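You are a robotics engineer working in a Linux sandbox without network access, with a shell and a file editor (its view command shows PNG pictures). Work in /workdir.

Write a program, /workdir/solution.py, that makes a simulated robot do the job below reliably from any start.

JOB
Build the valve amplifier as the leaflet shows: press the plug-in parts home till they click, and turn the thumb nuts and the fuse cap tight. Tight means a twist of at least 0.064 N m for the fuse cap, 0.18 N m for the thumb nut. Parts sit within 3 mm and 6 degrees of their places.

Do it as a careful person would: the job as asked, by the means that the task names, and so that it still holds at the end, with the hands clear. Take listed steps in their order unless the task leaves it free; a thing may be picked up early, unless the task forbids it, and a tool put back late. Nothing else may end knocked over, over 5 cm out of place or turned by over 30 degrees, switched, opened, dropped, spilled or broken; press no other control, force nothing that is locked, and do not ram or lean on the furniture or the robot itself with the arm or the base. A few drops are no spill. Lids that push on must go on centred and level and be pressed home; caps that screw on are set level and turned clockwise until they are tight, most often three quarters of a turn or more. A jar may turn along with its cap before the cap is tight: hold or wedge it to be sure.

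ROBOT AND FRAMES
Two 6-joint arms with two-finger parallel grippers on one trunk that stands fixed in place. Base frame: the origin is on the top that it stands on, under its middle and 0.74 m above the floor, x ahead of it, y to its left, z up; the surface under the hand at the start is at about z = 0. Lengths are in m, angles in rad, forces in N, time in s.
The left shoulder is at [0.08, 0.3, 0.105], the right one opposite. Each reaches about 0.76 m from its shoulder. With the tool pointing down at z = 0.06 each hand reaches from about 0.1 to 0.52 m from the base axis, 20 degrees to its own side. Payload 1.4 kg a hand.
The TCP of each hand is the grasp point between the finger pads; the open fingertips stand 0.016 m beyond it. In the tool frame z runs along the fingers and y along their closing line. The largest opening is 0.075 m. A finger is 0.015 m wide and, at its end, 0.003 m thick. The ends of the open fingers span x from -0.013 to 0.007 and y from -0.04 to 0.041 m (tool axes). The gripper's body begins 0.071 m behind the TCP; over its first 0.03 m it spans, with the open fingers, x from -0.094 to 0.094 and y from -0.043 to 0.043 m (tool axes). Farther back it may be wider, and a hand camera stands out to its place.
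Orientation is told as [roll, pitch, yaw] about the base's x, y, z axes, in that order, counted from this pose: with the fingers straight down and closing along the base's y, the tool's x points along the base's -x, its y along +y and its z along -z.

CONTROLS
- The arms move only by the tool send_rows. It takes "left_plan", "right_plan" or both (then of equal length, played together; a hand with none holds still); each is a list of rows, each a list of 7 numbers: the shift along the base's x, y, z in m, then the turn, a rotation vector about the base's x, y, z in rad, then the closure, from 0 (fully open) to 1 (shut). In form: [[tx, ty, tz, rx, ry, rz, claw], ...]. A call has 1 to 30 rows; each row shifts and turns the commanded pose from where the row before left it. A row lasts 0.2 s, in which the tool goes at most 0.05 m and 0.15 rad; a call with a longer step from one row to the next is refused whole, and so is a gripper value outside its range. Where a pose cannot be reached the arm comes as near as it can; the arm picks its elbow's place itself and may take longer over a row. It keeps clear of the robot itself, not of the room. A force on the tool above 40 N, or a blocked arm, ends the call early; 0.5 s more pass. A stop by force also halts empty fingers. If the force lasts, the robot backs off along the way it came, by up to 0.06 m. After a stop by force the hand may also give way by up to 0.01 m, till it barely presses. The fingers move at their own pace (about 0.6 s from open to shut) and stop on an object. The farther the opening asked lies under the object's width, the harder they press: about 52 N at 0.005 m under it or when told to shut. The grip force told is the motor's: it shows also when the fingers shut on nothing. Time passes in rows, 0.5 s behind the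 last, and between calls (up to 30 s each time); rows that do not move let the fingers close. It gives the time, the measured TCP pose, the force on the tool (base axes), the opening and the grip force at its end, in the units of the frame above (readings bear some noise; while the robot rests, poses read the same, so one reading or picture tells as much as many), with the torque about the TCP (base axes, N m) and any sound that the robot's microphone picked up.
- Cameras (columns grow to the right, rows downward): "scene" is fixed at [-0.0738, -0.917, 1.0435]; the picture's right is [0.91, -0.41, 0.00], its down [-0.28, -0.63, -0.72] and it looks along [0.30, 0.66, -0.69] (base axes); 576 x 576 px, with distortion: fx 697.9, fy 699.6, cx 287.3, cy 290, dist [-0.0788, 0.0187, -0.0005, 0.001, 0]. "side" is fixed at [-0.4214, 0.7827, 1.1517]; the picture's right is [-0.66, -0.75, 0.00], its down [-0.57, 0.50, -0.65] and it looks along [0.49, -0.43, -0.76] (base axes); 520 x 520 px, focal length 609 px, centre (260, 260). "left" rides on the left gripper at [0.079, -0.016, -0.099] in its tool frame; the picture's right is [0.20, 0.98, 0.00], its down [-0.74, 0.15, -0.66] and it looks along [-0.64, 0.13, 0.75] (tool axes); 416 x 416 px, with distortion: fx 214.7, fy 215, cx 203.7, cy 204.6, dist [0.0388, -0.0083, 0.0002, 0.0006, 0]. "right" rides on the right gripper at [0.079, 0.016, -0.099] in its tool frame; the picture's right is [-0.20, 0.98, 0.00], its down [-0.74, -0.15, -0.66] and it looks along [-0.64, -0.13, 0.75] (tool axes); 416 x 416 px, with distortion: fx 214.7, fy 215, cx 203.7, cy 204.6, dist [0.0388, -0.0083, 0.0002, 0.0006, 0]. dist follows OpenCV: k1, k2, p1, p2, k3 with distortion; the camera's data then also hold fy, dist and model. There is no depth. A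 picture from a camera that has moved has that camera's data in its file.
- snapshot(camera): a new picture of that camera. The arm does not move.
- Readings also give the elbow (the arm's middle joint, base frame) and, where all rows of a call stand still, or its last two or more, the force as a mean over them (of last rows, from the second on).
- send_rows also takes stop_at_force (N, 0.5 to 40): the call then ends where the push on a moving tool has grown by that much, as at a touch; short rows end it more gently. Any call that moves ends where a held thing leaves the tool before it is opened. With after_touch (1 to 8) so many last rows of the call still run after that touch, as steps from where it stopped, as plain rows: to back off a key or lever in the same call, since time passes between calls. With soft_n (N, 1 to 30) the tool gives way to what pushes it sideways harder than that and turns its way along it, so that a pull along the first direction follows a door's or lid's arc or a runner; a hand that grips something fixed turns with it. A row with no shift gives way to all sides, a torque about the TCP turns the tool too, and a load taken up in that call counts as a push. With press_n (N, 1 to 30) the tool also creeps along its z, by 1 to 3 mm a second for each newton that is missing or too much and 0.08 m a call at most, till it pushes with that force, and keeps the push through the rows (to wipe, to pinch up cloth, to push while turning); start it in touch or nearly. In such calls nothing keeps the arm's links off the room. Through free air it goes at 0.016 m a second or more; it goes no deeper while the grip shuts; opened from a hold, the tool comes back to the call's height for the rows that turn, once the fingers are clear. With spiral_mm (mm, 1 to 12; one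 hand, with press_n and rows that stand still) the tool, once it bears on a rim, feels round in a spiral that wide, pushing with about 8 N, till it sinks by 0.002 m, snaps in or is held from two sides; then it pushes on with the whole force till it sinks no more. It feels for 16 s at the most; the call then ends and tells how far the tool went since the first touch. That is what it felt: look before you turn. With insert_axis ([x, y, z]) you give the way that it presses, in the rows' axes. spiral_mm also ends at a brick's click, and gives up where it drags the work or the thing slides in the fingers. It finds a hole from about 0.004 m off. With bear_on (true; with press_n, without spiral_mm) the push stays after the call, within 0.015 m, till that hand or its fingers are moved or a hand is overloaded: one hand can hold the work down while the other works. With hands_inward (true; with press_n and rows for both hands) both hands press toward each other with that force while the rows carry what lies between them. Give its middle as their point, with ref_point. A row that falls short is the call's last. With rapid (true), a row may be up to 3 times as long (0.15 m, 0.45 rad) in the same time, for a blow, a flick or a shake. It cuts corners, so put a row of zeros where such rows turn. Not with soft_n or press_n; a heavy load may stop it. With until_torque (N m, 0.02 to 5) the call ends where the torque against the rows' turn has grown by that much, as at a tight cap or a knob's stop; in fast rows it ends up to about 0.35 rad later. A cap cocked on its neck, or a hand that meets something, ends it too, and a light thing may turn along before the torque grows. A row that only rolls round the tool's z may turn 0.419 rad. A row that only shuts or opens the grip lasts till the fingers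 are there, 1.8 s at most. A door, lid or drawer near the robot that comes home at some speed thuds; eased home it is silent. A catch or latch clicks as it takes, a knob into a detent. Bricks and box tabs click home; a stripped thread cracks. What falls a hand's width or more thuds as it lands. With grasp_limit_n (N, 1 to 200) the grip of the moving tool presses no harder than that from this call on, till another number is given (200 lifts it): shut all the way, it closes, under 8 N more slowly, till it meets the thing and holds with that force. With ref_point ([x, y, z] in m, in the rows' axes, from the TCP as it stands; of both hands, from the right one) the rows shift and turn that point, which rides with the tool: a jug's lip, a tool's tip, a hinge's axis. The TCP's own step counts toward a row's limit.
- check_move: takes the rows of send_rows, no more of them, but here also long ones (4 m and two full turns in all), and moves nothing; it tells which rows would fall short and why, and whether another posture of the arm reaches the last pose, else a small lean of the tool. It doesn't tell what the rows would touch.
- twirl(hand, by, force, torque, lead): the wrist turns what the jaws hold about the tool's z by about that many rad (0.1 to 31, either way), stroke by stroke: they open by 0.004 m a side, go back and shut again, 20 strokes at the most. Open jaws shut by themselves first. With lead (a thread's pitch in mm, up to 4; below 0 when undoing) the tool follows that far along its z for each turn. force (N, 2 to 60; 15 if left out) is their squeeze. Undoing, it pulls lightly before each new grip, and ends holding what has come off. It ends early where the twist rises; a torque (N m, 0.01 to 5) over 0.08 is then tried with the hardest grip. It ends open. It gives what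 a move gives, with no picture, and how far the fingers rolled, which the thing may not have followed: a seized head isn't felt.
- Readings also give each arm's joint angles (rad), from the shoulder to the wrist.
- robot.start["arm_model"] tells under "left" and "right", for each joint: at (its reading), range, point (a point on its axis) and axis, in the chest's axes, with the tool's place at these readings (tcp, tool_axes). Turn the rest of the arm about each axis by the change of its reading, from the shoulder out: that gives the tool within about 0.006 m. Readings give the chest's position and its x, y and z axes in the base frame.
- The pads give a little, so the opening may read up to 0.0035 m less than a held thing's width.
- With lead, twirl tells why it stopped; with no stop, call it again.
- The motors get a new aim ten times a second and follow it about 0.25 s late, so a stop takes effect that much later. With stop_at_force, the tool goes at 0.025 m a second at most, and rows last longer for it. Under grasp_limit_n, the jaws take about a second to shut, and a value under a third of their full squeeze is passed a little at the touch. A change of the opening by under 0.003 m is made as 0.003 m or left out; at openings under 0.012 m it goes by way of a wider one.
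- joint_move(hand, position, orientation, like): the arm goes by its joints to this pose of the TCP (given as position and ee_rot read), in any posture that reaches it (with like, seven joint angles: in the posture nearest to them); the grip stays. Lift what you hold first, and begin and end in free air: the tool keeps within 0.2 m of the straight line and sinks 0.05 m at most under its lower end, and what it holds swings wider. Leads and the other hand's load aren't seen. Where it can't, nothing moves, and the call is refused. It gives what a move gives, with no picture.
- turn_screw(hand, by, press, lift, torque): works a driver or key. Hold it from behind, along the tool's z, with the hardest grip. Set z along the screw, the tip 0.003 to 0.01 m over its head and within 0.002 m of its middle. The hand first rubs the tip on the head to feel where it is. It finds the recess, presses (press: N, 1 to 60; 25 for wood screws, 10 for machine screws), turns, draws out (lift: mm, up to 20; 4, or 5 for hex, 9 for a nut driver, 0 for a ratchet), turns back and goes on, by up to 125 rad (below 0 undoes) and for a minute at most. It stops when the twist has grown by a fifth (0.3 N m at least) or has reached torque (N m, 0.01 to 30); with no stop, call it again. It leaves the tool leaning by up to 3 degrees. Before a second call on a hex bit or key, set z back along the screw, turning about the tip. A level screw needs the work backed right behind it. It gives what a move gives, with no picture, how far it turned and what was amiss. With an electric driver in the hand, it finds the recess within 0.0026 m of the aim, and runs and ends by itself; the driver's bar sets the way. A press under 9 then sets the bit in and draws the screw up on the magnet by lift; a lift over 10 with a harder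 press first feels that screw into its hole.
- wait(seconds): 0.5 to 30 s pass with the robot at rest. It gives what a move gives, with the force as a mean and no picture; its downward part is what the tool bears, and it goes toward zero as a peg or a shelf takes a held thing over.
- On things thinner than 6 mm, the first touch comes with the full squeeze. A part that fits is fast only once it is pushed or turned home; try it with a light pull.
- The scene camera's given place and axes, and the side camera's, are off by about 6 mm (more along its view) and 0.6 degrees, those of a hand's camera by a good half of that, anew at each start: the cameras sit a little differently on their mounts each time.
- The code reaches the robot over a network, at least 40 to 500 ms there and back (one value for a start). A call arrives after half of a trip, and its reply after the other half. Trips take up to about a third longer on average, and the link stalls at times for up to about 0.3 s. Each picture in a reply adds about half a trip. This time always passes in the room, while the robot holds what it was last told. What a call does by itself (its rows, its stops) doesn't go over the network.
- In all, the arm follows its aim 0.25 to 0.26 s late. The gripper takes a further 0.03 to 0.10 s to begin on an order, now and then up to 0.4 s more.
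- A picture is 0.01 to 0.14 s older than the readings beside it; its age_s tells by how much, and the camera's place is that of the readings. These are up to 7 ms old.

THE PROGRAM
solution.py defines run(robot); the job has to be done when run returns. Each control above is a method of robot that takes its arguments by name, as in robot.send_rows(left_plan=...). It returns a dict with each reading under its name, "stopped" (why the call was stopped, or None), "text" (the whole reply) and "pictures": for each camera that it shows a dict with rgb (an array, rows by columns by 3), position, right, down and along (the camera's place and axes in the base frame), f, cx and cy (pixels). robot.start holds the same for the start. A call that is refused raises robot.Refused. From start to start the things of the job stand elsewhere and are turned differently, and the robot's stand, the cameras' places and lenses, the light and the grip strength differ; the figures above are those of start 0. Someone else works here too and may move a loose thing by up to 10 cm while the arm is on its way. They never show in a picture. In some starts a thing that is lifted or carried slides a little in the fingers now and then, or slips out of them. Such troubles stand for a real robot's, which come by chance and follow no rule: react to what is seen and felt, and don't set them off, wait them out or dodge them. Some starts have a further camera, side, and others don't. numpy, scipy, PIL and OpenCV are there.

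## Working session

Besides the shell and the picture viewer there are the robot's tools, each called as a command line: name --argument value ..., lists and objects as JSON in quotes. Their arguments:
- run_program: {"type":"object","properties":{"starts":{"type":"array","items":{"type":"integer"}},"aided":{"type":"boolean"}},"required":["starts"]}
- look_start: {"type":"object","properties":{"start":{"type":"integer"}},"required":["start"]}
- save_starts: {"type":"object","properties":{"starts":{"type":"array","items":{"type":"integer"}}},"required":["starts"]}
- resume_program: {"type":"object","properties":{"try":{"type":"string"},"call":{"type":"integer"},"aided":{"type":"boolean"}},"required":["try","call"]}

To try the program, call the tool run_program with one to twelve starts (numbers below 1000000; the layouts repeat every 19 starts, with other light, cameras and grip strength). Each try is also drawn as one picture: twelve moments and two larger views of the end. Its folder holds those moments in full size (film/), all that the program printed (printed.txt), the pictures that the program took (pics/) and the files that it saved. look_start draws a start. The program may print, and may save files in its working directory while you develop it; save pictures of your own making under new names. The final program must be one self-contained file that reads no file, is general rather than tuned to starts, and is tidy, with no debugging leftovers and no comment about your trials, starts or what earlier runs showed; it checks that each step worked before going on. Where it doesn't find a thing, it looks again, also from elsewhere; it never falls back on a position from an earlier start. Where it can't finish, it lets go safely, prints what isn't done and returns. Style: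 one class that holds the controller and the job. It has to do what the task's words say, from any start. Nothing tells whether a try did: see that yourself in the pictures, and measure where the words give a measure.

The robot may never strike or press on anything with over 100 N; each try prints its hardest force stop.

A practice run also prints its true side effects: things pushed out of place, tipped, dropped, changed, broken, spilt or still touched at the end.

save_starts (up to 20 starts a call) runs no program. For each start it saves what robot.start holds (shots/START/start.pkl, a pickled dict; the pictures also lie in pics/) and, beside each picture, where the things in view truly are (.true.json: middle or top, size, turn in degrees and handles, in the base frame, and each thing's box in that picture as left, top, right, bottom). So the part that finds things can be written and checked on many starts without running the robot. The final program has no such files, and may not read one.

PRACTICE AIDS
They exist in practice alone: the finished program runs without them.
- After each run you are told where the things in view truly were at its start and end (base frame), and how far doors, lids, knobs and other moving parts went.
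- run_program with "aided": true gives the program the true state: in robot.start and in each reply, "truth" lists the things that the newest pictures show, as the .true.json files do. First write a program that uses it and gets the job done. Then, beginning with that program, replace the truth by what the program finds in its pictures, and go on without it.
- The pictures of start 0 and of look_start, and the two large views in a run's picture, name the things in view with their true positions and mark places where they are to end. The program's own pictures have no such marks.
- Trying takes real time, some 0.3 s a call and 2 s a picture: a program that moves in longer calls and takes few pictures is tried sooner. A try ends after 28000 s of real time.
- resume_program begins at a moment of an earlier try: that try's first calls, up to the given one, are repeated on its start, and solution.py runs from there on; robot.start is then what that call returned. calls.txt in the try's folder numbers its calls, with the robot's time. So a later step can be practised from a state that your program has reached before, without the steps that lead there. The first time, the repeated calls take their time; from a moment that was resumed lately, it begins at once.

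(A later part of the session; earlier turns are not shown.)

```bash
cd /workdir; cat src/30_vision.py src/40_plan.py
```

```text
# ---------------------------------------------------------------- seeing


def lens_of(picture):
    f = np.array([picture["f"], picture.get("fy", picture["f"])], float)
    return Record(f=f, c=np.array([picture["cx"], picture["cy"]], float),
                  dist=np.array(picture.get("dist", [0] * 5), float))


def given_pose(picture):
    u, _, v = np.linalg.svd(np.array([picture["right"], picture["down"], picture["along"]], float).T)
    return pose(u @ v, picture["position"])


def project(lens, points):
    """Pixels of points in the camera's frame."""
    n = np.clip(points[..., :2] / np.maximum(points[..., 2:], 1e-3), -1.5, 1.5)
    x, y, r2 = n[..., 0], n[..., 1], (n * n).sum(-1)
    k1, k2, p1, p2, k3 = lens.dist
    g = 1 + r2 * (k1 + r2 * (k2 + r2 * k3))
    return np.stack([x * g + 2 * p1 * x * y + p2 * (r2 + 2 * x * x),
                     y * g + p1 * (r2 + 2 * y * y) + 2 * p2 * x * y], -1) * lens.f + lens.c


def rays(lens, pixels):
    """Directions in the camera's frame, with z = 1."""
    K = np.array([[lens.f[0], 0, lens.c[0]], [0, lens.f[1], lens.c[1]], [0, 0, 1]])
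    flat = cv2.undistortPoints(np.asarray(pixels, float).reshape(-1, 1, 2), K, lens.dist).reshape(-1, 2)
    return np.c_[flat, np.ones(len(flat))]


def sample(image, pixels):
    pixels = pixels.astype(np.float32)
    return cv2.remap(image, pixels[..., 0], pixels[..., 1], cv2.INTER_LINEAR, borderMode=cv2.BORDER_CONSTANT)


def free_of(lens, size, centres, radii):
    """Mask of the pixels that none of these balls, given in the camera's frame, hides."""
    steps = np.arange(size // 4) * 4 + 1.5
    directions = unit(rays(lens, np.stack(np.meshgrid(steps, steps), -1))).astype(np.float32)
    distance = np.linalg.norm(centres, axis=1)
    ahead = (distance > 1.6 * radii) & (centres[:, 2] > 0)
    limit = np.sqrt(1 - (radii[ahead] / distance[ahead]) ** 2).astype(np.float32)
    hidden = (directions @ unit(centres[ahead]).T.astype(np.float32) > limit).any(1)
    mask = cv2.resize((~hidden).reshape(len(steps), -1).astype(np.float32), (size, size)) > .7
    return cv2.erode(mask.astype(np.uint8), np.ones((5, 5)), borderValue=0)


def seen_at(view, points):
    """Pixels of points, and whether they lie in the open part of the picture."""
    local = apply(inverse(view.T), points)
    pixels = project(view.lens, local)
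    index = np.clip(pixels + .5, 0, len(view.mask) - 1).astype(int)
    return pixels, (local[..., 2] > .02) & (view.mask[index[..., 1], index[..., 0]] > 0)


def cast_shape(form, origin, d):
    """Where rays first meet a shape, and its colour there; all in the shape's frame."""
    d = np.where(abs(d) < 1e-9, 1e-9, d)
    x, y, inner, outer, z0, z1 = form.tubes.T
    ox, oy, dz = origin[0] - x, origin[1] - y, d[:, 2:]
    a = d[:, :1] ** 2 + d[:, 1:2] ** 2
    nearest = -(ox * d[:, :1] + oy * d[:, 1:2]) / a
    miss = ox * ox + oy * oy - a * nearest ** 2
    end = (np.where(dz < 0, z1, z0) - origin[2]) / dz
    r2 = miss + a * (end - nearest) ** 2
    ends, walls = np.where((r2 < outer ** 2) & (r2 >= inner ** 2), end, np.inf), np.inf
    for r, way in ((outer, -1), (inner, 1)):
        t = nearest + way * np.sqrt(np.maximum(r * r - miss, 0) / a)
        z = origin[2] + t * dz
        walls = np.minimum(walls, np.where((miss < r * r) & (z > z0) & (z < z1), t, np.inf))
    t = (form.boxes - origin) / d[:, None, None]
    enter = t.min(2)
    first = np.where(enter.max(2) < t.max(2).min(2), enter.max(2), np.inf)
    flat = enter.argmax(2) == 2
    hits = np.hstack([ends, np.where(flat, first, np.inf), walls, np.where(flat, np.inf, first)])
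    hits[hits <= 0] = np.inf
    return hits.min(1), np.vstack([form.colours[:, 0], form.colours[:, 1]])[hits.argmin(1)]


def cast(things, origin, d):
    """Depth and colour that rays meet among these things on the mat."""
    depth = np.where(d[:, 2] < 0, -origin[2] / np.minimum(d[:, 2], -1e-9), 9.)
    colour = np.tile(np.array(COLOURS["mat"][0], float), (len(d), 1))
    for item in things:
        to = centre(item) - origin
        near = np.nonzero(to @ to - np.maximum(unit(d) @ to, 0) ** 2 < item.shape.half @ item.shape.half)[0]
        if len(near):
            t, tint = cast_shape(item.shape, apply(inverse(item.T), origin), d[near] @ item.T[:3, :3])
            closer = t < depth[near]
            depth[near[closer]], colour[near[closer]] = t[closer], tint[closer]
    return depth, colour


def edges_of(form, eye):
    """Points on a shape's rims, corners and outlines as seen from eye, and their directions."""
    points, directions = [], []

    def line(a, b):
        count = max(int(np.linalg.norm(b - a) / form.spacing), 1)
        points.append(a + np.outer((np.arange(count) + .5) / count, b - a))
        directions.append(np.tile(unit(b - a), (count, 1)))

    for x, y, inner, outer, z0, z1 in form.tubes:
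        for r in (inner, outer) if inner else (outer,):
            a = np.linspace(0, 2 * np.pi, max(int(2 * np.pi * r / form.spacing), 8), endpoint=False)
            for z in (z0, z1):
                points.append(np.c_[x + r * np.cos(a), y + r * np.sin(a), z + 0 * a])
                directions.append(np.c_[-np.sin(a), np.cos(a), 0 * a])
        away = max(math.hypot(eye[0] - x, eye[1] - y), outer)
        for s in BOTH:
            a = math.atan2(eye[1] - y, eye[0] - x) + s * math.acos(outer / away)
            line(*[np.array([x + outer * math.cos(a), y + outer * math.sin(a), z]) for z in (z0, z1)])
    for box in form.boxes:
        for axis, corner in itertools.product(range(3), itertools.product((0, 1), repeat=3)):
            if corner[axis] == 0 and (corner[2] or box[1, 2] - box[0, 2] > MM):
                a = box[corner, (0, 1, 2)]
                line(a, a + (box[1] - box[0]) * np.eye(3)[axis])
    return np.vstack(points), np.vstack(directions)


def expected_edges(view, item, others):
    """The edges of a thing that should show in a view, with the step in colour across each."""
    eye = view.T[:3, 3]
    points, directions = edges_of(item.shape, apply(inverse(item.T), eye))
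    pixels, shown = seen_at(view, apply(item.T, points))
    points, directions, pixels = points[shown], directions[shown], pixels[shown]
    if not len(points):
        return None
    to_camera = inverse(view.T) @ item.T
    run = unit(project(view.lens, apply(to_camera, points + directions * 1e-4)) - pixels)
    across = np.c_[-run[:, 1], run[:, 0]]
    d = rays(view.lens, [pixels - across, pixels, pixels + across]) @ view.T[:3, :3].T
    depth, colour = cast([item] + others, eye, d)
    step = colour.reshape(3, -1, 3)[2] - colour.reshape(3, -1, 3)[0]
    keep = (depth.reshape(3, -1)[1] > apply(to_camera, points)[:, 2] - 1.5 * MM) & (np.linalg.norm(step, axis=1) > 25)
    return Record(points=points[keep], pixels=pixels[keep], across=across[keep], step=step[keep]) if keep.any() else None


def find_edges(view, edges, reach):
    """For each expected edge, the best match within reach pixels across it, and its weight."""
    s = np.arange(-reach - 1, reach + 1.01, .5)
    profile = sample(view.image, edges.pixels[:, None] + s[:, None] * edges.across[:, None])
    change, s = profile[:, 2:] - profile[:, :-2], s[1:-1]
    g = np.einsum("nsk,nk->ns", change, unit(edges.step))
    g -= .5 * np.sqrt(np.maximum((change ** 2).sum(2) - g * g, 0))
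    peak = (g[:, 1:-1] >= g[:, 2:]) & (g[:, 1:-1] > g[:, :-2])
    enough = .35 * np.linalg.norm(edges.step, axis=1)[:, None]
    score = np.where(peak, np.minimum(g[:, 1:-1], enough) * np.exp(-.5 * (s[1:-1] / reach) ** 2), 0)
    best, row = score.argmax(1) + 1, np.arange(len(g))
    before, at, after = g[row, best - 1], g[row, best], g[row, best + 1]
    offset = s[best] + .25 * (before - after) / np.minimum(before - 2 * at + after, -1e-6)
    found = score.max(1) > 2.5
    return edges.pixels + np.where(found, offset, 0)[:, None] * edges.across, np.clip(at / 12, 0, 1) * found


def fit_edges(item, views, others, pivot, spread, reaches=(6, 4, 2, 2)):
    """Lays a thing's edges on those in the views. It may turn and shift by about spread in the frame pivot.

    Gives the thing's pose, that motion, what the edges tell about it, their number and the share that fits.
    """
    seat, motion = inverse(pivot) @ item.T, np.eye(4)
    prior = 1 / np.square(np.maximum(spread, 1e-7))
    told, share, count = np.zeros((6, 6)), 0, 0
    for reach in reaches:
        moved = Record(shape=item.shape, T=pivot @ motion @ seat)
        matches = [(view, edges, *find_edges(view, edges, reach)) for view in views
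                   for edges in [expected_edges(view, moved, others)] if edges]
        for _ in range(3 if matches else 0):
            slopes, errors, weights = [], [], []
            for view, edges, pixels, weight in matches:
                to_camera = inverse(view.T) @ pivot
                points = apply(motion @ seat, edges.points)
                local = apply(to_camera, points)
                g = edges.across * view.lens.f / local[:, 2:]
                g = np.c_[g, -(g * local[:, :2]).sum(1) / local[:, 2]] @ to_camera[:3, :3]
                slopes.append(np.c_[np.cross(points, g), g])
                errors.append(((pixels - project(view.lens, local)) * edges.across).sum(1))
                weights.append(weight)
            J, e, w = np.vstack(slopes), np.concatenate(errors), np.concatenate(weights)
            share, count = ((w > 0) & (abs(e) < .8)).mean(), len(e)
            w = w / (1 + (4 * e / reach) ** 2)
            told = J.T @ (J * w[:, None])
            motion = from_twist(np.linalg.solve(told + np.diag(prior), J.T @ (w * e) - prior * to_twist(motion))) @ motion
    return Record(T=pivot @ motion @ seat, motion=motion, told=told, share=share, count=count)


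def search_edges(view, item, others, pivot, covariance, random):
    """A pose at which a thing's edges roughly meet the picture, among turns and shifts in the frame pivot."""
    T = item.T
    for blur in (5, 3.5, 2.5, 1.5):
        edges = expected_edges(view, Record(shape=item.shape, T=T), others)
        if not edges:
            break
        some = random.permutation(len(edges.points))[:300]
        points, across, step = apply(inverse(pivot) @ T, edges.points[some]), edges.across[some], edges.step[some]
        tries = random.multivariate_normal(np.zeros(6), covariance, 1200)
        moved = points @ Rotation.from_rotvec(tries[:, :3]).as_matrix().transpose(0, 2, 1) + tries[:, None, 3:]
        pixels = project(view.lens, apply(inverse(view.T) @ pivot, moved))
        smooth = cv2.GaussianBlur(view.image, (0, 0), blur)
        change = sample(smooth, pixels + blur * across) - sample(smooth, pixels - blur * across)
        strength = np.clip((change * step).sum(-1) / (step * step).sum(-1), -.4, .4) * sample(view.mask, pixels)
        best = tries[np.argsort(-strength.mean(1))[:30]]
        T = pivot @ from_twist(best[:8].mean(0)) @ inverse(pivot) @ T
        covariance = np.cov(best.T)
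    return T


def plane_grid(low, high, cell, z):
    """Points of a level grid; rows run along y and columns along x."""
    x, y = np.meshgrid(np.arange(low[0], high[0], cell), np.arange(low[1], high[1], cell))
    return np.stack([x, y, z + 0 * x], -1)


def chassis_guesses(view):
    """Likely poses of the chassis in a view from afar, by its pale plate, red rim and black transformer."""
    def features(rgb):
        level = np.log(rgb + 12.)
        return np.stack([level.mean(-1), 2 * (level[..., 0] - level[..., 1]), level[..., 1] - level[..., 2]], -1)

    cell, half = 5 * MM, 44
    grid = plane_grid((-.1, -.65), (.75, .65), cell, PLATE * MM)
    pixels, shown = seen_at(view, grid)
    top = features(sample(view.image, pixels)).astype(np.float32)
    top = np.where(shown[..., None], np.clip(top - np.median(top[shown], 0), -1, 1), 0).astype(np.float32)
    patch = plane_grid((-half * cell,) * 2, ((half + .5) * cell,) * 2, cell, 0).reshape(-1, 3)
    eye = view.T[:3, 3] - (.32, 0, 0)
    found = []
    for yaw in np.arange(0, 360, 5) * DEG:
        _, colour = cast([thing("chassis", turn(Z, yaw))], eye, patch + PLATE * MM * Z - eye)
        model = (features(colour) - features(np.array(COLOURS["mat"][0]))).reshape(2 * half + 1, -1, 3)
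        model = np.clip(model, -1, 1).astype(np.float32)
        score = cv2.matchTemplate(top, model - model.mean((0, 1)), cv2.TM_CCORR_NORMED)
        row, column = np.unravel_index(score.argmax(), score.shape)
        found.append((score.max(), *grid[row + half, column + half, :2], yaw))
    return [planar(*item[1:]) for item in sorted(found, reverse=True)[:4]]


# ---------------------------------------------------------------- planning and calibration

LEVERS = np.array([.5, .6, .45, .28, .22, .14])     # how far each joint moves the hand at most, per radian


def between(a, b, step=.02):
    """Postures from a to b, so near together that nothing on the arm jumps by more than step."""
    return np.linspace(a, b, int(np.linalg.norm((b - a) * LEVERS) * 1.3 / step) + 2)


def find_way(free, start, goal, random):
    """Corners of a way from one posture to another on which free(postures) holds, or None."""
    def clear(a, b):
        return free(between(a, b)).all()

    def trace(tree, index):
        return [] if index is None else trace(tree, tree[index][1]) + [tree[index][0]]

    def grow(tree, target):
        index = int(np.argmin([np.linalg.norm((q - target) * LEVERS) for q, _ in tree]))
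        line = between(tree[index][0], target)
        count = int(np.argmin(np.r_[free(line), False]))
        if count == len(line) or count > 2:
            tree.append((line[count - 1 if count == len(line) else count - 2], index))
        return count == len(line)

    if clear(start, goal):
        return [start, goal]
    trees = [(start, None)], [(goal, None)]
    for attempt in range(300):
        first, second = trees[attempt % 2], trees[1 - attempt % 2]
        target = start + (goal - start) * random.random() + random.normal(size=6) * min(.25 + attempt / 80, .9)
        grow(first, np.clip(target - [0, .25, .15, 0, 0, 0], LOWER + .1, UPPER - .1))
        if grow(second, first[-1][0]):
            way = trace(trees[0], len(trees[0]) - 1) + trace(trees[1], len(trees[1]) - 1)[-2::-1]
            for _ in range(2):
                dense = [q for a, b in zip(way, way[1:]) for q in between(a, b, .12)[:-1]] + way[-1:]
                way, index = dense[:1], 0
                while index < len(dense) - 1:
                    index = next(k for k in range(len(dense) - 1, index, -1) if k == index + 1 or clear(dense[index], dense[k]))
                    way.append(dense[index])
                way.reverse()
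            return way
    return None


def rows_along(hand, aims, pace=1.):
    """Rows that take the commanded joint angles through these aims, starting and ending gently."""
    def rows(q):
        T = link_frames(pose(None, ROOT[hand]), q)[:, 6]
        return np.c_[np.diff(T[:, :3, 3], axis=0),
                     Rotation.from_matrix(T[1:, :3, :3] @ T[:-1, :3, :3].transpose(0, 2, 1)).as_rotvec()]

    aims = np.vstack([between(a, b, .01)[:-1] for a, b in zip(aims, aims[1:])] + [aims[-1]])
    fine = rows(aims)
    needed = np.max([np.linalg.norm(fine[:, :3], axis=1) / .048, np.linalg.norm(fine[:, 3:], axis=1) / .145,
                     abs(np.diff(aims, axis=0)).max(1) / .25], axis=0)
    time = np.r_[0, np.cumsum(needed / pace + 1e-9)]
    for count in itertools.count(1):
        steps = np.minimum(np.minimum(np.arange(count), np.arange(count)[::-1]) + 1, 2.5) / 2.5
        if steps.sum() >= time[-1]:
            marks = np.r_[0, steps.cumsum()] * time[-1] / steps.sum()
            return list(rows(np.array([np.interp(marks, time, joint) for joint in aims.T]).T))


def grasp(height, lean=0., depth=0.):
    """The tool in a part's frame: it points at the axis at this height, leans from it, and stays back by depth."""
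    return shift(z=height) @ turn(Y, lean) @ DOWN @ shift(z=-depth)


def turns(count=24):
    return np.array([turn(Z, angle) for angle in np.arange(count) * 2 * np.pi / count])


def shifts(direction, lengths):
    return np.array([pose(None, direction * length) for length in lengths])


def top_grasps(kind):
    """Grasps along a part's axis, and what each costs."""
    leans = np.array([0, -8, 8]) * DEG
    return np.array([grasp(PARTS[kind].hold, lean) for lean in leans]), abs(leans) * 8


def meeting_grasps(giver, grip, width, grasps, costs):
    """The taker's grasps with its fingers across the giver's, so that each hand centres the part one way, and their costs."""
    def hand_at(hand, T, stages):
        balls = [robot_balls(hand, np.tile(T @ shift(z=-back), (7, 1, 1)), width + spare) for back, spare in stages]
        return [np.concatenate([part[len(LINK_BALLS):] for part in parts]) for parts in zip(*balls)]

    across = math.atan2(grip[1, 1], grip[1, 0])
    grasps = np.vstack([turn(Z, across + half) @ grasps for half in (0, np.pi)])
    costs = np.tile(np.array(costs, float), 2)
    giving = hand_at(giver, np.eye(4), ((0, 0), (0, .014), (.012, .014), (.03, .014)))
    for k, held in enumerate(grasps):
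        centres, radii = hand_at(OTHER[giver], grip @ held, ((0, 0), (0, .022), (.02, .022)))
        gaps = (cdist(centres, giving[0]) - giving[1]).min(1) - radii
        costs[k] += np.inf if gaps.min() < MM else (np.maximum(1 - gaps / (.004 + radii), 0) ** 2).sum() / 6
    return grasps, costs


def side_grasps(heights, tilts, rolls):
    """Grasps across a lying part, whose x is up, and what each costs. A tilt is an angle and whether the hand is turned round."""
    options = list(itertools.product(heights, tilts, rolls))
    return (np.array([turn(Z, roll * DEG) @ grasp(height, (90 + tilt) * DEG) @ turn(Z, np.pi * back)
                      for height, (tilt, back), roll in options]),
            np.array([(tilt / 50) ** 2 + (roll / 20) ** 2 for _, (tilt, _), roll in options]))


def fitting_grasps(item):
    """Grasps from which a part gets to its place: from above where it stands, by its foot where it lies."""
    if lies(item):
        return side_grasps([PARTS[item.kind].inset], [(0, 0), (15, 0), (-15, 0), (28, 0), (30, 1), (40, 1)], (0, -10, 10))
    grasps, costs = top_grasps(item.kind)
    return (turns()[:, None] @ grasps).reshape(-1, 4, 4), np.tile(costs, 24)


def any_grasps(item):
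    """Grasps that are good enough to move a part to a better spot."""
    middle = item.shape.middle[2]
    if lies(item):
        heights = middle + (middle - 14 * MM) * np.array([0, -.5, .5, -1, 1])
        grasps, costs = side_grasps(heights, itertools.product(range(-40, 41, 10), (0, 1)), range(-32, 33, 8))
        return grasps, costs + np.repeat(abs(heights - middle) * 15, len(costs) // 5)
    leans = np.arange(-40, 41, 10)
    grasps = np.array([grasp(max(middle, 2 * middle - 16 * MM), lean * DEG, 4 * MM) for lean in leans])
    return (turns()[:, None] @ grasps).reshape(-1, 4, 4), np.tile((leans / 35) ** 2, 24)


def clear_of_mat(tools, width):
    """How far each tool pose has to stay back for its fingers to clear the mat."""
    fingers = FINGER_BALLS[:9] + [0, width / 2, 0, 0]
    fingers = np.vstack([fingers, fingers * [1, -1, 1, 1]])
    lowest = (tools[:, 2, :3] @ fingers[:, :3].T - fingers[:, 3]).min(1) + tools[:, 2, 3]
    return np.maximum(1.5 * MM - lowest, 0) / -tools[:, 2, 2]


# What differs between an arm and its readings: the root's pose, the joints' zeros, the camera's seat, and sag.
MOUNT = {"left": from_twist([-.5987, -.4877, 1.3038, .079, -.0164, -.0994]),
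         "right": from_twist([-.5147, -.6322, 1.6907, .079, .0164, -.0994])}
MODEL_SPREAD = np.array([.012] * 3 + [.008] * 3 + [.02] * 3 + [.05] * 3 + [.004] * 3 + [.002, .002, .006]
                        + [1e-6, .05, .05, .15, .15, .15])
CHASSIS_SPREAD = np.array([.02, .02, .02])          # turn, x, y
VIEW_NOISE = np.array([.0012] * 3 + [.0003] * 3)    # of a camera's pose, beyond the model


def arm_model(hand, values):
    return Record(root=pose(None, ROOT[hand]) @ from_twist(values[:6]), zero=values[6:12],
                  mount=MOUNT[hand] @ from_twist(values[12:18]), sag=values[18:])


def true_angles(model, motor, way=0):
    return motor + model.zero + model.sag * gravity_load(model.root, motor) - BACKLASH * way


def motor_angles(model, q, way=0):
    return q - model.zero - model.sag * gravity_load(model.root, q - model.zero) + BACKLASH * way


def seen_from(frame, axes, points):
    """Twists in a frame of turns about these lines."""
    R = frame[:3, :3]
    return np.c_[axes @ R, np.cross(axes, frame[:3, 3] - points) @ R].T


def camera_slopes(hand, values, motor, way, chassis):
    """A hand camera's pose, and how it moves against the chassis with both arms' models and the chassis' pose."""
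    model = arm_model(hand, values.reshape(-1)[:48].reshape(2, 24)[HANDS.index(hand)])
    frames = link_frames(model.root, true_angles(model, motor, way))
    T = frames[6] @ model.mount
    joints = seen_from(T, *joint_lines(frames))
    slides = np.r_[np.zeros((3, 3)), T[:3, :3].T]
    own = np.hstack([seen_from(T, np.eye(3), ROOT[hand]), slides, joints, np.eye(6), joints * gravity_load(model.root, motor)])
    both = [own, 0 * own] if hand == "left" else [0 * own, own]
    return T, np.hstack(both + [-seen_from(T, Z[None], chassis[:3, 3]), -slides[:, :2]])


def view_weight(told):
    """Information on a camera's pose from its picture, less what the model of the arm cannot follow."""
    return np.linalg.inv(np.linalg.inv(told + np.eye(6)) + np.diag(VIEW_NOISE ** 2))


def fit_models(sights, guess, values):
    """Both arms' models and the chassis' pose from sights of it; gives the values, that pose and their covariance."""
    prior = 1 / np.r_[MODEL_SPREAD, MODEL_SPREAD, CHASSIS_SPREAD] ** 2
    for round_ in range(5):
        chassis = shift(*values[49:]) @ guess @ turn(Z, values[48])
        H, g = np.diag(prior), -prior * values
        for sight in sights:
            T, J = camera_slopes(sight.hand, values, sight.motor, sight.way, chassis)
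            error = to_twist(inverse(T) @ chassis @ sight.T)
            weight = sight.weight / (1 + (round_ > 1) * error @ sight.weight @ error / 30)
            H, g = H + J.T @ weight @ J, g + J.T @ weight @ error
        values = values + np.linalg.solve(H, g)
    return values, shift(*values[49:]) @ guess @ turn(Z, values[48]), np.linalg.inv(H)
```

```bash
cd /workdir; cat src/50_control.py src/60_handle.py
```

```text
class Trouble(Exception):
    """A step that did not work."""


PARKED = {hand: np.array([.5 * SIDE[hand], -.35, 1.55, 1.2, 0, 0]) for hand in HANDS}
FRICTION = np.array([.8, 2.7, 2.3, 7, 7.5, 8.5]) * 1e-3      # how far each joint trails its command
STIFFNESS = np.array([450, 450, 450, 10, 10, 10])            # N m per radian


class Builder:
    """The controller of both arms, and the job."""

    def __init__(self, robot):
        self.robot = robot
        self.random = np.random.default_rng(0)
        self.things = [thing("room", np.eye(4))]
        self.cameras = {name: given_pose(picture) for name, picture in robot.start["pictures"].items() if name not in HANDS}
        self.lenses = {name: lens_of(picture) for name, picture in robot.start["pictures"].items()}
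        self.arms = {hand: Record(model=arm_model(hand, np.zeros(24)), trim=np.eye(4), motor=None, way=np.zeros(6),
                                  claw=0., load=None, grip=None) for hand in HANDS}
        self.read(robot.start)
        for arm in self.arms.values():
            arm.aim = arm.motor

    # ------------------------------------------------------------ the state of the arms

    def read(self, reply):
        for hand, arm in self.arms.items():
            j, s = reply[hand + "_joint angles"], -SIDE[hand]
            motor = np.array([s * j[0], j[1], j[3], j[4], s * (np.pi / 2 - j[5]), s * j[6]])
            R = Rotation.from_euler("xyz", reply[hand + "_ee_rot"]).as_matrix()
            from_pose = joint_angles(pose(None, ROOT[hand]), pose(R @ DOWN[:3, :3], reply[hand + "_position"]))
            if (abs(from_pose - motor) < .02).all():
                motor = (motor + from_pose) / 2
            if arm.motor is not None:
                arm.way = np.where(abs(motor - arm.motor) > .003, np.sign(motor - arm.motor), arm.way)
            arm.motor, arm.width = motor, reply[hand + "_width"]
            arm.force, arm.torque = np.array(reply[hand + "_contact_force"]), np.array(reply[hand + "_ft_torque"])
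            if arm.load:
                arm.load.T = self.tool(hand) @ arm.grip
        return reply

    def posture(self, hand):
        arm = self.arms[hand]
        return true_angles(arm.model, arm.motor, arm.way)

    def root(self, hand):
        return self.arms[hand].trim @ self.arms[hand].model.root

    def tool(self, hand):
        return link_frames(self.root(hand), self.posture(hand))[6]

    def reach(self, hand, T):
        return joint_angles(self.root(hand), T)

    def balls(self, hand, q=None, width=None, load=None):
        q = self.posture(hand) if q is None else q
        return robot_balls(hand, link_frames(self.root(hand), q), self.arms[hand].width if width is None else width, load)

    def load_balls(self, item, grip):
        if item is None:
            return None
        balls = balls_of(item)
        return np.c_[apply(grip, balls[:, :3]), balls[:, 3]]

    def surroundings(self, skip=()):
        """The solids that stand about, without the loads and the things to skip."""
        skip = [id(item) for item in list(skip) + [arm.load for arm in self.arms.values()]]
        return solids_of([item for item in self.things if id(item) not in skip])

    def gaps(self, hand, postures, solids, width=None, load=None, other=None, floor=0.):
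        """Distance of each of the arm's balls from the mat, the solids, the arm and other balls; -1 out of reach."""
        postures = np.asarray(postures)
        valid = joint_margin(postures - self.arms[hand].model.zero) > 0
        centres, radii = self.balls(hand, postures[valid], width, load)
        links = len(LINK_BALLS)
        least = np.minimum(gap_to_solids(centres, radii, solids), centres[..., 2] - radii - floor * (radii < .005))
        own = np.linalg.norm(centres[:, links:, None] - centres[:, None, :12], axis=-1) - radii[links:, None] - radii[:12]
        least[:, links:] = np.minimum(least[:, links:], own.min(2))
        if other is not None:
            apart = (cdist(centres.reshape(-1, 3), other[0]) - other[1]).min(1)
            least = np.minimum(least, apart.reshape(least.shape) - radii)
        gaps = np.full(postures.shape[:-1] + (len(radii) - 3,), -1.)
        gaps[valid] = least[:, 3:]
        return gaps

    def clearance(self, *arguments, **options):
        return self.gaps(*arguments, **options).min(-1)

    def other_balls(self, hand):
        other = self.arms[OTHER[hand]]
        return self.balls(OTHER[hand], load=self.load_balls(other.load, other.grip))

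    # ------------------------------------------------------------ moving

    def send(self, hand, rows, **options):
        """Plays rows of shifts and turns with the hand's present closure; tells whether they ran to their end."""
        rows = [[float(v) for v in row] + [float(self.arms[hand].claw)] for row in rows]
        for first in range(0, len(rows), 30):
            self.reply = self.read(self.robot.send_rows(**{hand + "_plan": rows[first:first + 30]}, **options))
            if self.reply["stopped"]:
                return False
        return True

    def drive(self, hand, *legs, pace=1., rest=0, touch=False, **options):
        """Goes through legs of postures, leading each joint by what its friction takes.

        In free air the command is then known from where the arm got to; in touch it is kept as it was given.
        """
        arm = self.arms[hand]
        aim, way, rows = arm.aim, arm.way, []
        at = true_angles(arm.model, aim - way * FRICTION, way)
        for leg in legs:
            aims = [aim]
            for q in leg:
                moves = abs(q - at) > FRICTION / 3
                way, at = np.where(moves, np.sign(q - at), way), np.where(moves, q, at)
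                aims.append(motor_angles(arm.model, at, way) + way * FRICTION)
            aim, rows = aims[-1], rows + rows_along(hand, aims, pace)
        done = self.send(hand, rows + [np.zeros(6)] * rest, **options)
        if not done:
            arm.aim = arm.motor
        else:
            arm.way, arm.aim = way, aim if touch else arm.motor + way * FRICTION
        return done

    def travel(self, hand, goal, margin=.012, rest=0):
        """Goes round everything to a posture."""
        arm = self.arms[hand]
        solids, load, balls = self.surroundings(), self.load_balls(arm.load, arm.grip), self.other_balls(hand)
        start, width = self.posture(hand), max(arm.width, OPEN * (1 - arm.claw))
        ends = self.clearance(hand, [start, goal], solids, width, load, balls)

        def free(postures):
            away = np.linalg.norm((postures[:, None] - [start, goal]) * LEVERS, axis=-1)
            needed = np.minimum(margin, (ends - .002 + .1 * away).min(1))
            return self.clearance(hand, postures, solids, width, load, balls) > needed

        way = find_way(free, start, goal, self.random)
        if way is None:
            raise Trouble(f"no free way for the {hand} arm")
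        if not self.drive(hand, *[[q] for q in way[1:]], rest=rest):
            raise Trouble(f"the {hand} arm was stopped: {self.reply['stopped']}")

    def line(self, hand, start, end, step=.015):
        """Postures that take the tool straight from one pose to another."""
        motion = to_twist(inverse(start) @ end)
        count = int(max(np.linalg.norm(motion[3:]) / step, np.linalg.norm(motion[:3]) / .14)) + 1
        return self.reach(hand, np.array([start @ from_twist(motion * k / count) for k in range(1, count + 1)]))

    def glide(self, hand, T, step=.015, **options):
        postures = self.line(hand, self.tool(hand), T, step)
        if np.isnan(postures).any():
            raise Trouble(f"out of the {hand} arm's reach")
        return self.drive(hand, postures, **options)

    def settle(self, hand, T, tip=0., within=.7 * MM, tries=3):
        """Corrects the tool till the point that lies tip beyond it rests where this pose puts it."""
        for _ in range(tries):
            q, now = self.posture(hand), self.tool(hand)
            point, error = apply(now, tip * Z), apply(T, tip * Z) - apply(now, tip * Z)
            if np.linalg.norm(to_twist(inverse(now) @ T)[:3]) > 1.2 * DEG or np.linalg.norm(error) > 5 * MM:
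                self.glide(hand, T, rest=1)
            elif np.linalg.norm(error) > within:
                axes, points = joint_lines(link_frames(self.root(hand), q))
                q[:3] += np.linalg.solve(np.cross(axes, point - points)[:3].T, error)
                self.drive(hand, [q], rest=1)

    def bear(self, hand, T, force, pace=.15):
        """Goes to a pose with the joints led so far that the held part's foot pushes with this force there."""
        q = self.reach(hand, T)
        if np.isnan(q).any():
            raise Trouble(f"out of the {hand} arm's reach")
        axes, points = joint_lines(link_frames(self.root(hand), q))
        lead = np.cross(axes, (T @ self.arms[hand].grip)[:3, 3] - points) @ force / STIFFNESS
        return self.drive(hand, [np.clip(q + lead, LOWER - .01, UPPER + .01) ], pace=pace, rest=1, touch=True)

    def set_fingers(self, hand, width, **options):
        self.arms[hand].claw = float(np.clip(1 - width / OPEN, 0, 1))
        self.send(hand, [np.zeros(6)], **options)

    # ------------------------------------------------------------ looking

    def look(self, camera):
        picture = self.robot.snapshot(camera=camera)["pictures"][camera]
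        T = self.tool(camera) @ self.arms[camera].model.mount if camera in HANDS else self.cameras[camera]
        centres, radii = (np.concatenate(part) for part in zip(*map(self.balls, HANDS)))
        lens, image = lens_of(picture), cv2.GaussianBlur(picture["rgb"].astype(np.float32), (0, 0), .6)
        return Record(camera=camera, image=image, lens=lens, T=T, mask=free_of(lens, len(image), apply(inverse(T), centres), radii))

    def about(self, item):
        """The things that may show beside this one."""
        return [other for other in self.things if other is not item and other.kind != "room"]

    def lookouts(self, hand, lowest, count=5000):
        """Postures drawn by chance that keep the hand above a height, and its camera's poses there."""
        q = self.random.uniform([-2, -.7, .7, .2, -.9, -1.9], [2, 1.1, 2.3, 1.4, .9, 1.9], (count, 6))
        frames = link_frames(self.root(hand), q)
        cameras = frames[:, 6] @ self.arms[hand].model.mount
        good = (frames[:, 6, 2, 3] > lowest) & (cameras[:, 2, 3] > lowest + .02) & (frames[:, 6, 2, 2] < -.2)
        good &= (frames[:, 6, 0, 3] > .02) & (frames[:, 6, 0, 3] < .48)
        return q[good], cameras[good]

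    def in_sight(self, hand, cameras, points):
        """Points in the frames of these camera poses, and whether they show beyond the fingers."""
        local = (points - cameras[:, None, :3, 3]) @ cameras[:, :3, :3]
        u, v = np.moveaxis(local[..., :2] / np.maximum(local[..., 2:], 1e-3), -1, 0)
        return local, (abs(u) < .85) & (v > -.85) & ((v < -.15) | ((u > -.25) & (u < .15) & (v < .3)))

    def find_chassis(self):
        """Finds the chassis roughly in the fixed cameras."""
        for swing in (1, 3, 0):
            for hand in HANDS:
                self.drive(hand, [PARKED[hand] * [swing, 1, 1, 1, 1, 1]])
            for camera in self.cameras:
                view = self.look(camera)
                fits = [fit_edges(thing("chassis", T), [view], [], T, [.01, .01, .1, .03, .03, .005], (8, 5, 3, 2, 2))
                        for T in chassis_guesses(view)]
                best = max(fits, key=lambda fit: fit.share * fit.count)
                if best.share > .55 and best.count > 300:
                    self.chassis = thing("chassis", planar(*best.T[:2, 3], math.atan2(best.T[1, 0], best.T[0, 0])))
                    self.things.append(self.chassis)
                    return
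        raise Trouble("the chassis is not to be seen")

    def calibrate(self, count=10):
        """Learns how each arm truly stands, and where the chassis is, from views of it in many postures."""
        guess, sights = self.chassis.T, []
        values, _, covariance = fit_models(sights, guess, np.zeros(51))
        marks = plane_grid((-.15, -.1), (.16, .11), .05, PLATE * MM).reshape(-1, 3)
        for hand in HANDS:
            for _ in range(2 * count):
                seen = sum(sight.hand == hand for sight in sights)
                if seen == count:
                    break
                self.travel(hand, self.best_lookout(hand, apply(self.chassis.T, marks), values, covariance, seen),
                            .035 if seen < 3 else .02, rest=2)
                view, arm = self.look(hand), self.arms[hand]
                J = camera_slopes(hand, values, arm.motor, arm.way, self.chassis.T)[1]
                doubt = J @ covariance @ J.T
                T = self.chassis.T
                if np.trace(doubt[:3, :3]) > .015 ** 2:
                    T = search_edges(view, self.chassis, [], view.T, 1.5 * doubt, self.random)
                fit = fit_edges(thing("chassis", T), [view], [], view.T, [.05] * 3 + [.02] * 3, (12, 8, 5, 3, 2, 2))
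                if fit.share > .55 and fit.count > 150:
                    sights.append(Record(hand=hand, motor=arm.motor, way=arm.way, T=inverse(fit.T) @ view.T,
                                         weight=view_weight(fit.told * 100 / fit.count)))
                    values, self.chassis.T, covariance = fit_models(sights, guess, values)
                    for name, own in zip(HANDS, values[:48].reshape(2, 24)):
                        self.arms[name].model = arm_model(name, own)
            else:
                raise Trouble(f"the {hand} camera does not make out the chassis")
            self.travel(hand, PARKED[hand], .02)

    def best_lookout(self, hand, marks, values, covariance, seen):
        """A clear posture not far off whose view of the marks would tell much about the arm."""
        postures, cameras = self.lookouts(hand, .19 if seen < 3 else .155, 20000)
        local, shown = self.in_sight(hand, cameras, marks)
        worth = (shown / np.linalg.norm(local, axis=-1)).sum(1) * (shown.mean(1) > (.7 if seen < 2 else .4))
        some = self.random.permutation(np.argsort(-worth)[:150])[:80]
        some = some[self.clearance(hand, postures[some], self.surroundings(), other=self.balls(OTHER[hand])) > .04]
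        gains = []
        for k in some:
            points = local[k][shown[k]]
            g = np.vstack([np.c_[np.tile(axis, (len(points), 1)), -points[:, :2] @ axis / points[:, 2]] / points[:, 2:]
                           for axis in np.eye(2)]) * self.lenses[hand].f[0]
            slopes = np.c_[np.cross(np.vstack([points, points]), g), g]
            J = camera_slopes(hand, values, postures[k], 0, self.chassis.T)[1]
            gain = np.linalg.slogdet(np.eye(6) + view_weight(slopes.T @ slopes) @ J @ covariance @ J.T)[1]
            gains.append(gain - 2 * np.linalg.norm((postures[k] - self.posture(hand)) * LEVERS))
        if not gains:
            raise Trouble(f"the {hand} camera cannot get a view of the chassis")
        return postures[some[int(np.argmax(gains))]]

    # ------------------------------------------------------------ taking and passing on

    def rate_lines(self, hand, lines, width, skip=(), load=None):
        """What speaks against each of these lines of tool poses: tight gaps and joints near their limits."""
        q = self.reach(hand, lines)
        room = joint_margin(q - self.arms[hand].model.zero).min(-1)
        rates = np.full(len(lines), np.inf)
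        gaps = self.gaps(hand, q[room > 0], self.surroundings(skip), width, load, floor=-.006).min(-2)
        crowding = (np.maximum(1 - gaps / .008, 0) ** 2).sum(-1) / 3
        rates[room > 0] = np.where(gaps.min(-1) > 0, crowding + np.maximum(1 - room[room > 0] / .25, 0) ** 2, np.inf)
        return rates

    def plan_pick(self, hand, item, grasps, costs):
        """The best way to take a thing from where it is: its cost, the grasp and the opening."""
        best = Record(hand=hand, cost=np.inf)
        for spare, cost in ((.022, 0), (.014, .3), (.008, .9)):
            if cost < best.cost:
                width = min(PARTS[item.kind].width + spare, OPEN)
                back = clear_of_mat(item.T @ grasps, width)
                held = grasps @ shifts(-Z, back)
                rates = costs + cost + np.where(back < .0135, (np.maximum(back - .007, 0) / .005) ** 2, np.inf)
                some = np.nonzero(rates < best.cost)[0]
                rates[some] += self.rate_lines(hand, (item.T @ held[some])[:, None] @ shifts(-Z, (0, .015, .045)), width, [item])
                if rates.min() < best.cost:
                    best = Record(hand=hand, cost=rates.min(), held=held[rates.argmin()], width=width)
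        return best

    def close_on(self, hand, item):
        arm, kind = self.arms[hand], PARTS[item.kind]
        self.set_fingers(hand, 0, grasp_limit_n=kind.squeeze)
        if abs(arm.width - kind.width) > .004:
            raise Trouble(f"the {hand} hand missed the {item.kind}")
        grip = inverse(self.tool(hand)) @ item.T
        axis = unit(grip[:3, 2] * [1, 0, 1])
        arm.load, arm.grip = item, along(axis, grip[:3, 3] * [1, 0, 1], grip[:3, 0])
        arm.taken = arm.grip

    def pick_up(self, item, plan):
        hand, held, width, arm = plan.hand, plan.held, plan.width, self.arms[plan.hand]
        arm.claw, arm.trim = 1 - width / OPEN, np.eye(4)
        self.travel(hand, self.reach(hand, item.T @ held @ shift(z=-.045)), rest=2)
        lying = abs(item.T[2, 2]) < .5
        fit = fit_edges(item, [self.look(hand)], self.about(item), pose(None, centre(item)),
                        [0, 0, .1 * lying, .005, .005, .0005], (10, 6, 3, 2))
        self.note("pick fit", item.kind, fit)
        item.T = fit.T
        self.glide(hand, item.T @ held, rest=1)
        self.settle(hand, item.T @ held, tries=2)
        self.close_on(hand, item)
        self.glide(hand, shift(z=.04) @ self.tool(hand), rest=2)
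        self.check_load(hand, self.look(hand))

    def check_load(self, hand, view):
        """Measures how the part sits in the fingers."""
        arm, tool = self.arms[hand], self.tool(hand)
        if abs(arm.width - PARTS[arm.load.kind].width) > .004:
            raise Trouble(f"the {arm.load.kind} slipped out of the {hand} hand")
        fit = fit_edges(thing(arm.load.kind, tool @ arm.taken), [view], self.about(arm.load), tool @ shift(z=.008),
                        [.01, .02, .01, .0012, .0007, .001], (8, 5, 3, 2))
        self.note("in hand", arm.load.kind, fit)
        if not PARTS[arm.load.kind].glass:
            arm.load.T, arm.grip = fit.T, inverse(tool) @ fit.T

    def plan_meeting(self, giver, grasps, costs):
        """The giver's posture and the taker's grasp for passing a part on in the air."""
        taker, arm = OTHER[giver], self.arms[giver]
        width, links = PARTS[arm.load.kind].width, len(LINK_BALLS)
        grasps, costs = meeting_grasps(giver, arm.grip, width, grasps, costs)
        some = np.nonzero(np.isfinite(costs))[0]
        q = self.random.uniform(LOWER + .25, UPPER - .25, (60000, 6))
        q[:, 0] = -SIDE[giver] * self.random.uniform(.2, 1.6, len(q))
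        tools = link_frames(self.root(giver), q)[:, 6]
        x, y, z = tools[:, :3, 3].T
        good = (x > .1) & (x < .48) & (abs(y) < .2) & (z > .1) & (z < .33)
        q, tools = q[good], tools[good]
        poses = tools[:, None] @ arm.grip @ grasps[some]
        room = np.minimum(*[joint_margin(self.reach(taker, poses @ shift(z=-back))) for back in (0, .045)])
        room = np.minimum(room, joint_margin(self.reach(giver, tools @ shift(z=-.04)))[:, None])
        far = np.linalg.norm((q - self.posture(giver)) * LEVERS, axis=1)
        rates = np.where(room > .15, costs[some] + (far + 3 * tools[:, 2, 3])[:, None] - 2 * np.minimum(room, .35), np.inf)
        solids, load = self.surroundings(), self.load_balls(arm.load, arm.grip)
        for index in np.argsort(rates, axis=None)[:400]:
            i, k = np.unravel_index(index, rates.shape)
            if np.isinf(rates[i, k]):
                break
            give = self.reach(giver, tools[i] @ shifts(-Z, (0, .04)))
            take = self.reach(taker, poses[i, k] @ shifts(-Z, (0, .045)))
            if self.clearance(giver, give, solids, width, load).min() > .025 < self.clearance(taker, take, solids).min():
                (a, r), (b, s) = self.balls(giver, give[0]), self.balls(taker, take[0])
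                apart = cdist(a, b) - r[:, None] - s
                if min(apart[:links].min(), apart[:, :links].min()) > .03:
                    return q[i], grasps[some[k]]
        raise Trouble(f"the hands cannot meet to pass on the {arm.load.kind}")

    def hand_over(self, giver, grasps, costs):
        taker, item = OTHER[giver], self.arms[giver].load
        posture, held = self.plan_meeting(giver, grasps, costs)
        self.travel(giver, posture, rest=1)
        self.check_load(giver, self.look(giver))
        self.arms[taker].claw = 1 - min(PARTS[item.kind].width + .022, OPEN) / OPEN
        self.travel(taker, self.reach(taker, item.T @ held @ shift(z=-.045)), rest=2)
        self.look(taker)
        self.glide(taker, item.T @ held, rest=1)
        self.settle(taker, item.T @ held, tries=2)
        self.close_on(taker, item)
        self.let_go(giver, self.tool(giver) @ shift(z=-.04))
        self.check_load(taker, self.look(taker))

    def let_go(self, hand, away, spare=.014):
        arm = self.arms[hand]
        arm.load = None
        self.set_fingers(hand, min(arm.width + spare, OPEN))
        self.glide(hand, away)

    # ------------------------------------------------------------ fitting

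    def sight(self, hand):
        """Looks, and trims the arm's place so that the chassis is where the camera sees it."""
        view, arm = self.look(hand), self.arms[hand]
        fit = fit_edges(self.chassis, [view], self.about(self.chassis), view.T, [.005] * 3 + [.0012] * 3, (5, 3, 2, 2))
        self.note("sight", hand, fit)
        if fit.share > .45:
            correction = self.chassis.T @ inverse(fit.T)
            arm.trim, view.T = correction @ arm.trim, correction @ view.T
            self.read(self.reply)
        return view

    def aim_at(self, hand, seat):
        """The tool's pose, nearest to its present one, that puts the held round part at this pose."""
        arm = self.arms[hand]
        return along(seat[:3, 2], seat[:3, 3], arm.load.T[:3, 0]) @ inverse(arm.grip)

    def height(self, hand):
        return self.arms[hand].load.T[2, 3]

    def bring(self, hand, place):
        """Takes the held part to hover over its place, turned so that the hand has room all the way down."""
        arm, kind = self.arms[hand], PARTS[self.arms[hand].load.kind]
        tools = place @ turns(36) @ inverse(arm.grip)
        lines = shifts(Z, np.linspace(kind.seat, kind.entry + .014, 5)) @ tools[:, None]
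        rates = self.rate_lines(hand, lines, kind.width + .012)
        rates += .1 * np.linalg.norm(np.nan_to_num(self.reach(hand, lines[:, 0]))[:, 5:], axis=1)
        if np.isinf(rates.min()):
            raise Trouble(f"the {hand} hand has no room at the {arm.load.kind}'s place")
        self.travel(hand, self.reach(hand, lines[rates.argmin(), -1]), rest=2)

    def feel_in(self, hand, mouth, reach=.0025, push=10):
        """Sets the held part down beside the mouth of its place, and slides it to and fro till it drops in."""
        arm, T = self.arms[hand], self.aim_at(hand, mouth)
        ahead = unit(T[:3, 0] * [1, 1, 0])
        across, spot = np.cross(Z, ahead), -reach * ahead
        self.glide(hand, pose(None, spot + .003 * Z) @ T, rest=1)
        level = 0.
        for _ in range(4):
            self.bear(hand, pose(None, spot + level * Z) @ T, -push * Z)
            level, before = self.height(hand) - mouth[2, 3], level
            if level < -.0045:
                return True
            if level > before - .8 * MM:
                break
        pulls = [2., 2.]
        for count in range(16):
            side = (0, .5, -.5, -1, 0, 1, 1.5, .5, -.7, -1.5, -2, -1, 1, 2, 2.5, -2.5)[count] * MM
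            spot = (-1) ** count * reach * (1 + count / 24) * ahead + side * across
            start = (arm.load.T - mouth)[:3, 3] * [1, 1, 0]
            way = unit(spot - start)
            self.bear(hand, pose(None, spot + level * Z) @ T, pulls[count % 2] * way - push * Z, pace=.2)
            end = (arm.load.T - mouth)[:3, 3]
            self.slid(count, pulls[count % 2], end @ ahead, end @ across, end[2] - level)
            if end[2] < level - 1.6 * MM:
                return True
            pulls[count % 2] = np.clip(pulls[count % 2] + 300 * (spot - end) @ way, 0, 8)
        return False
```

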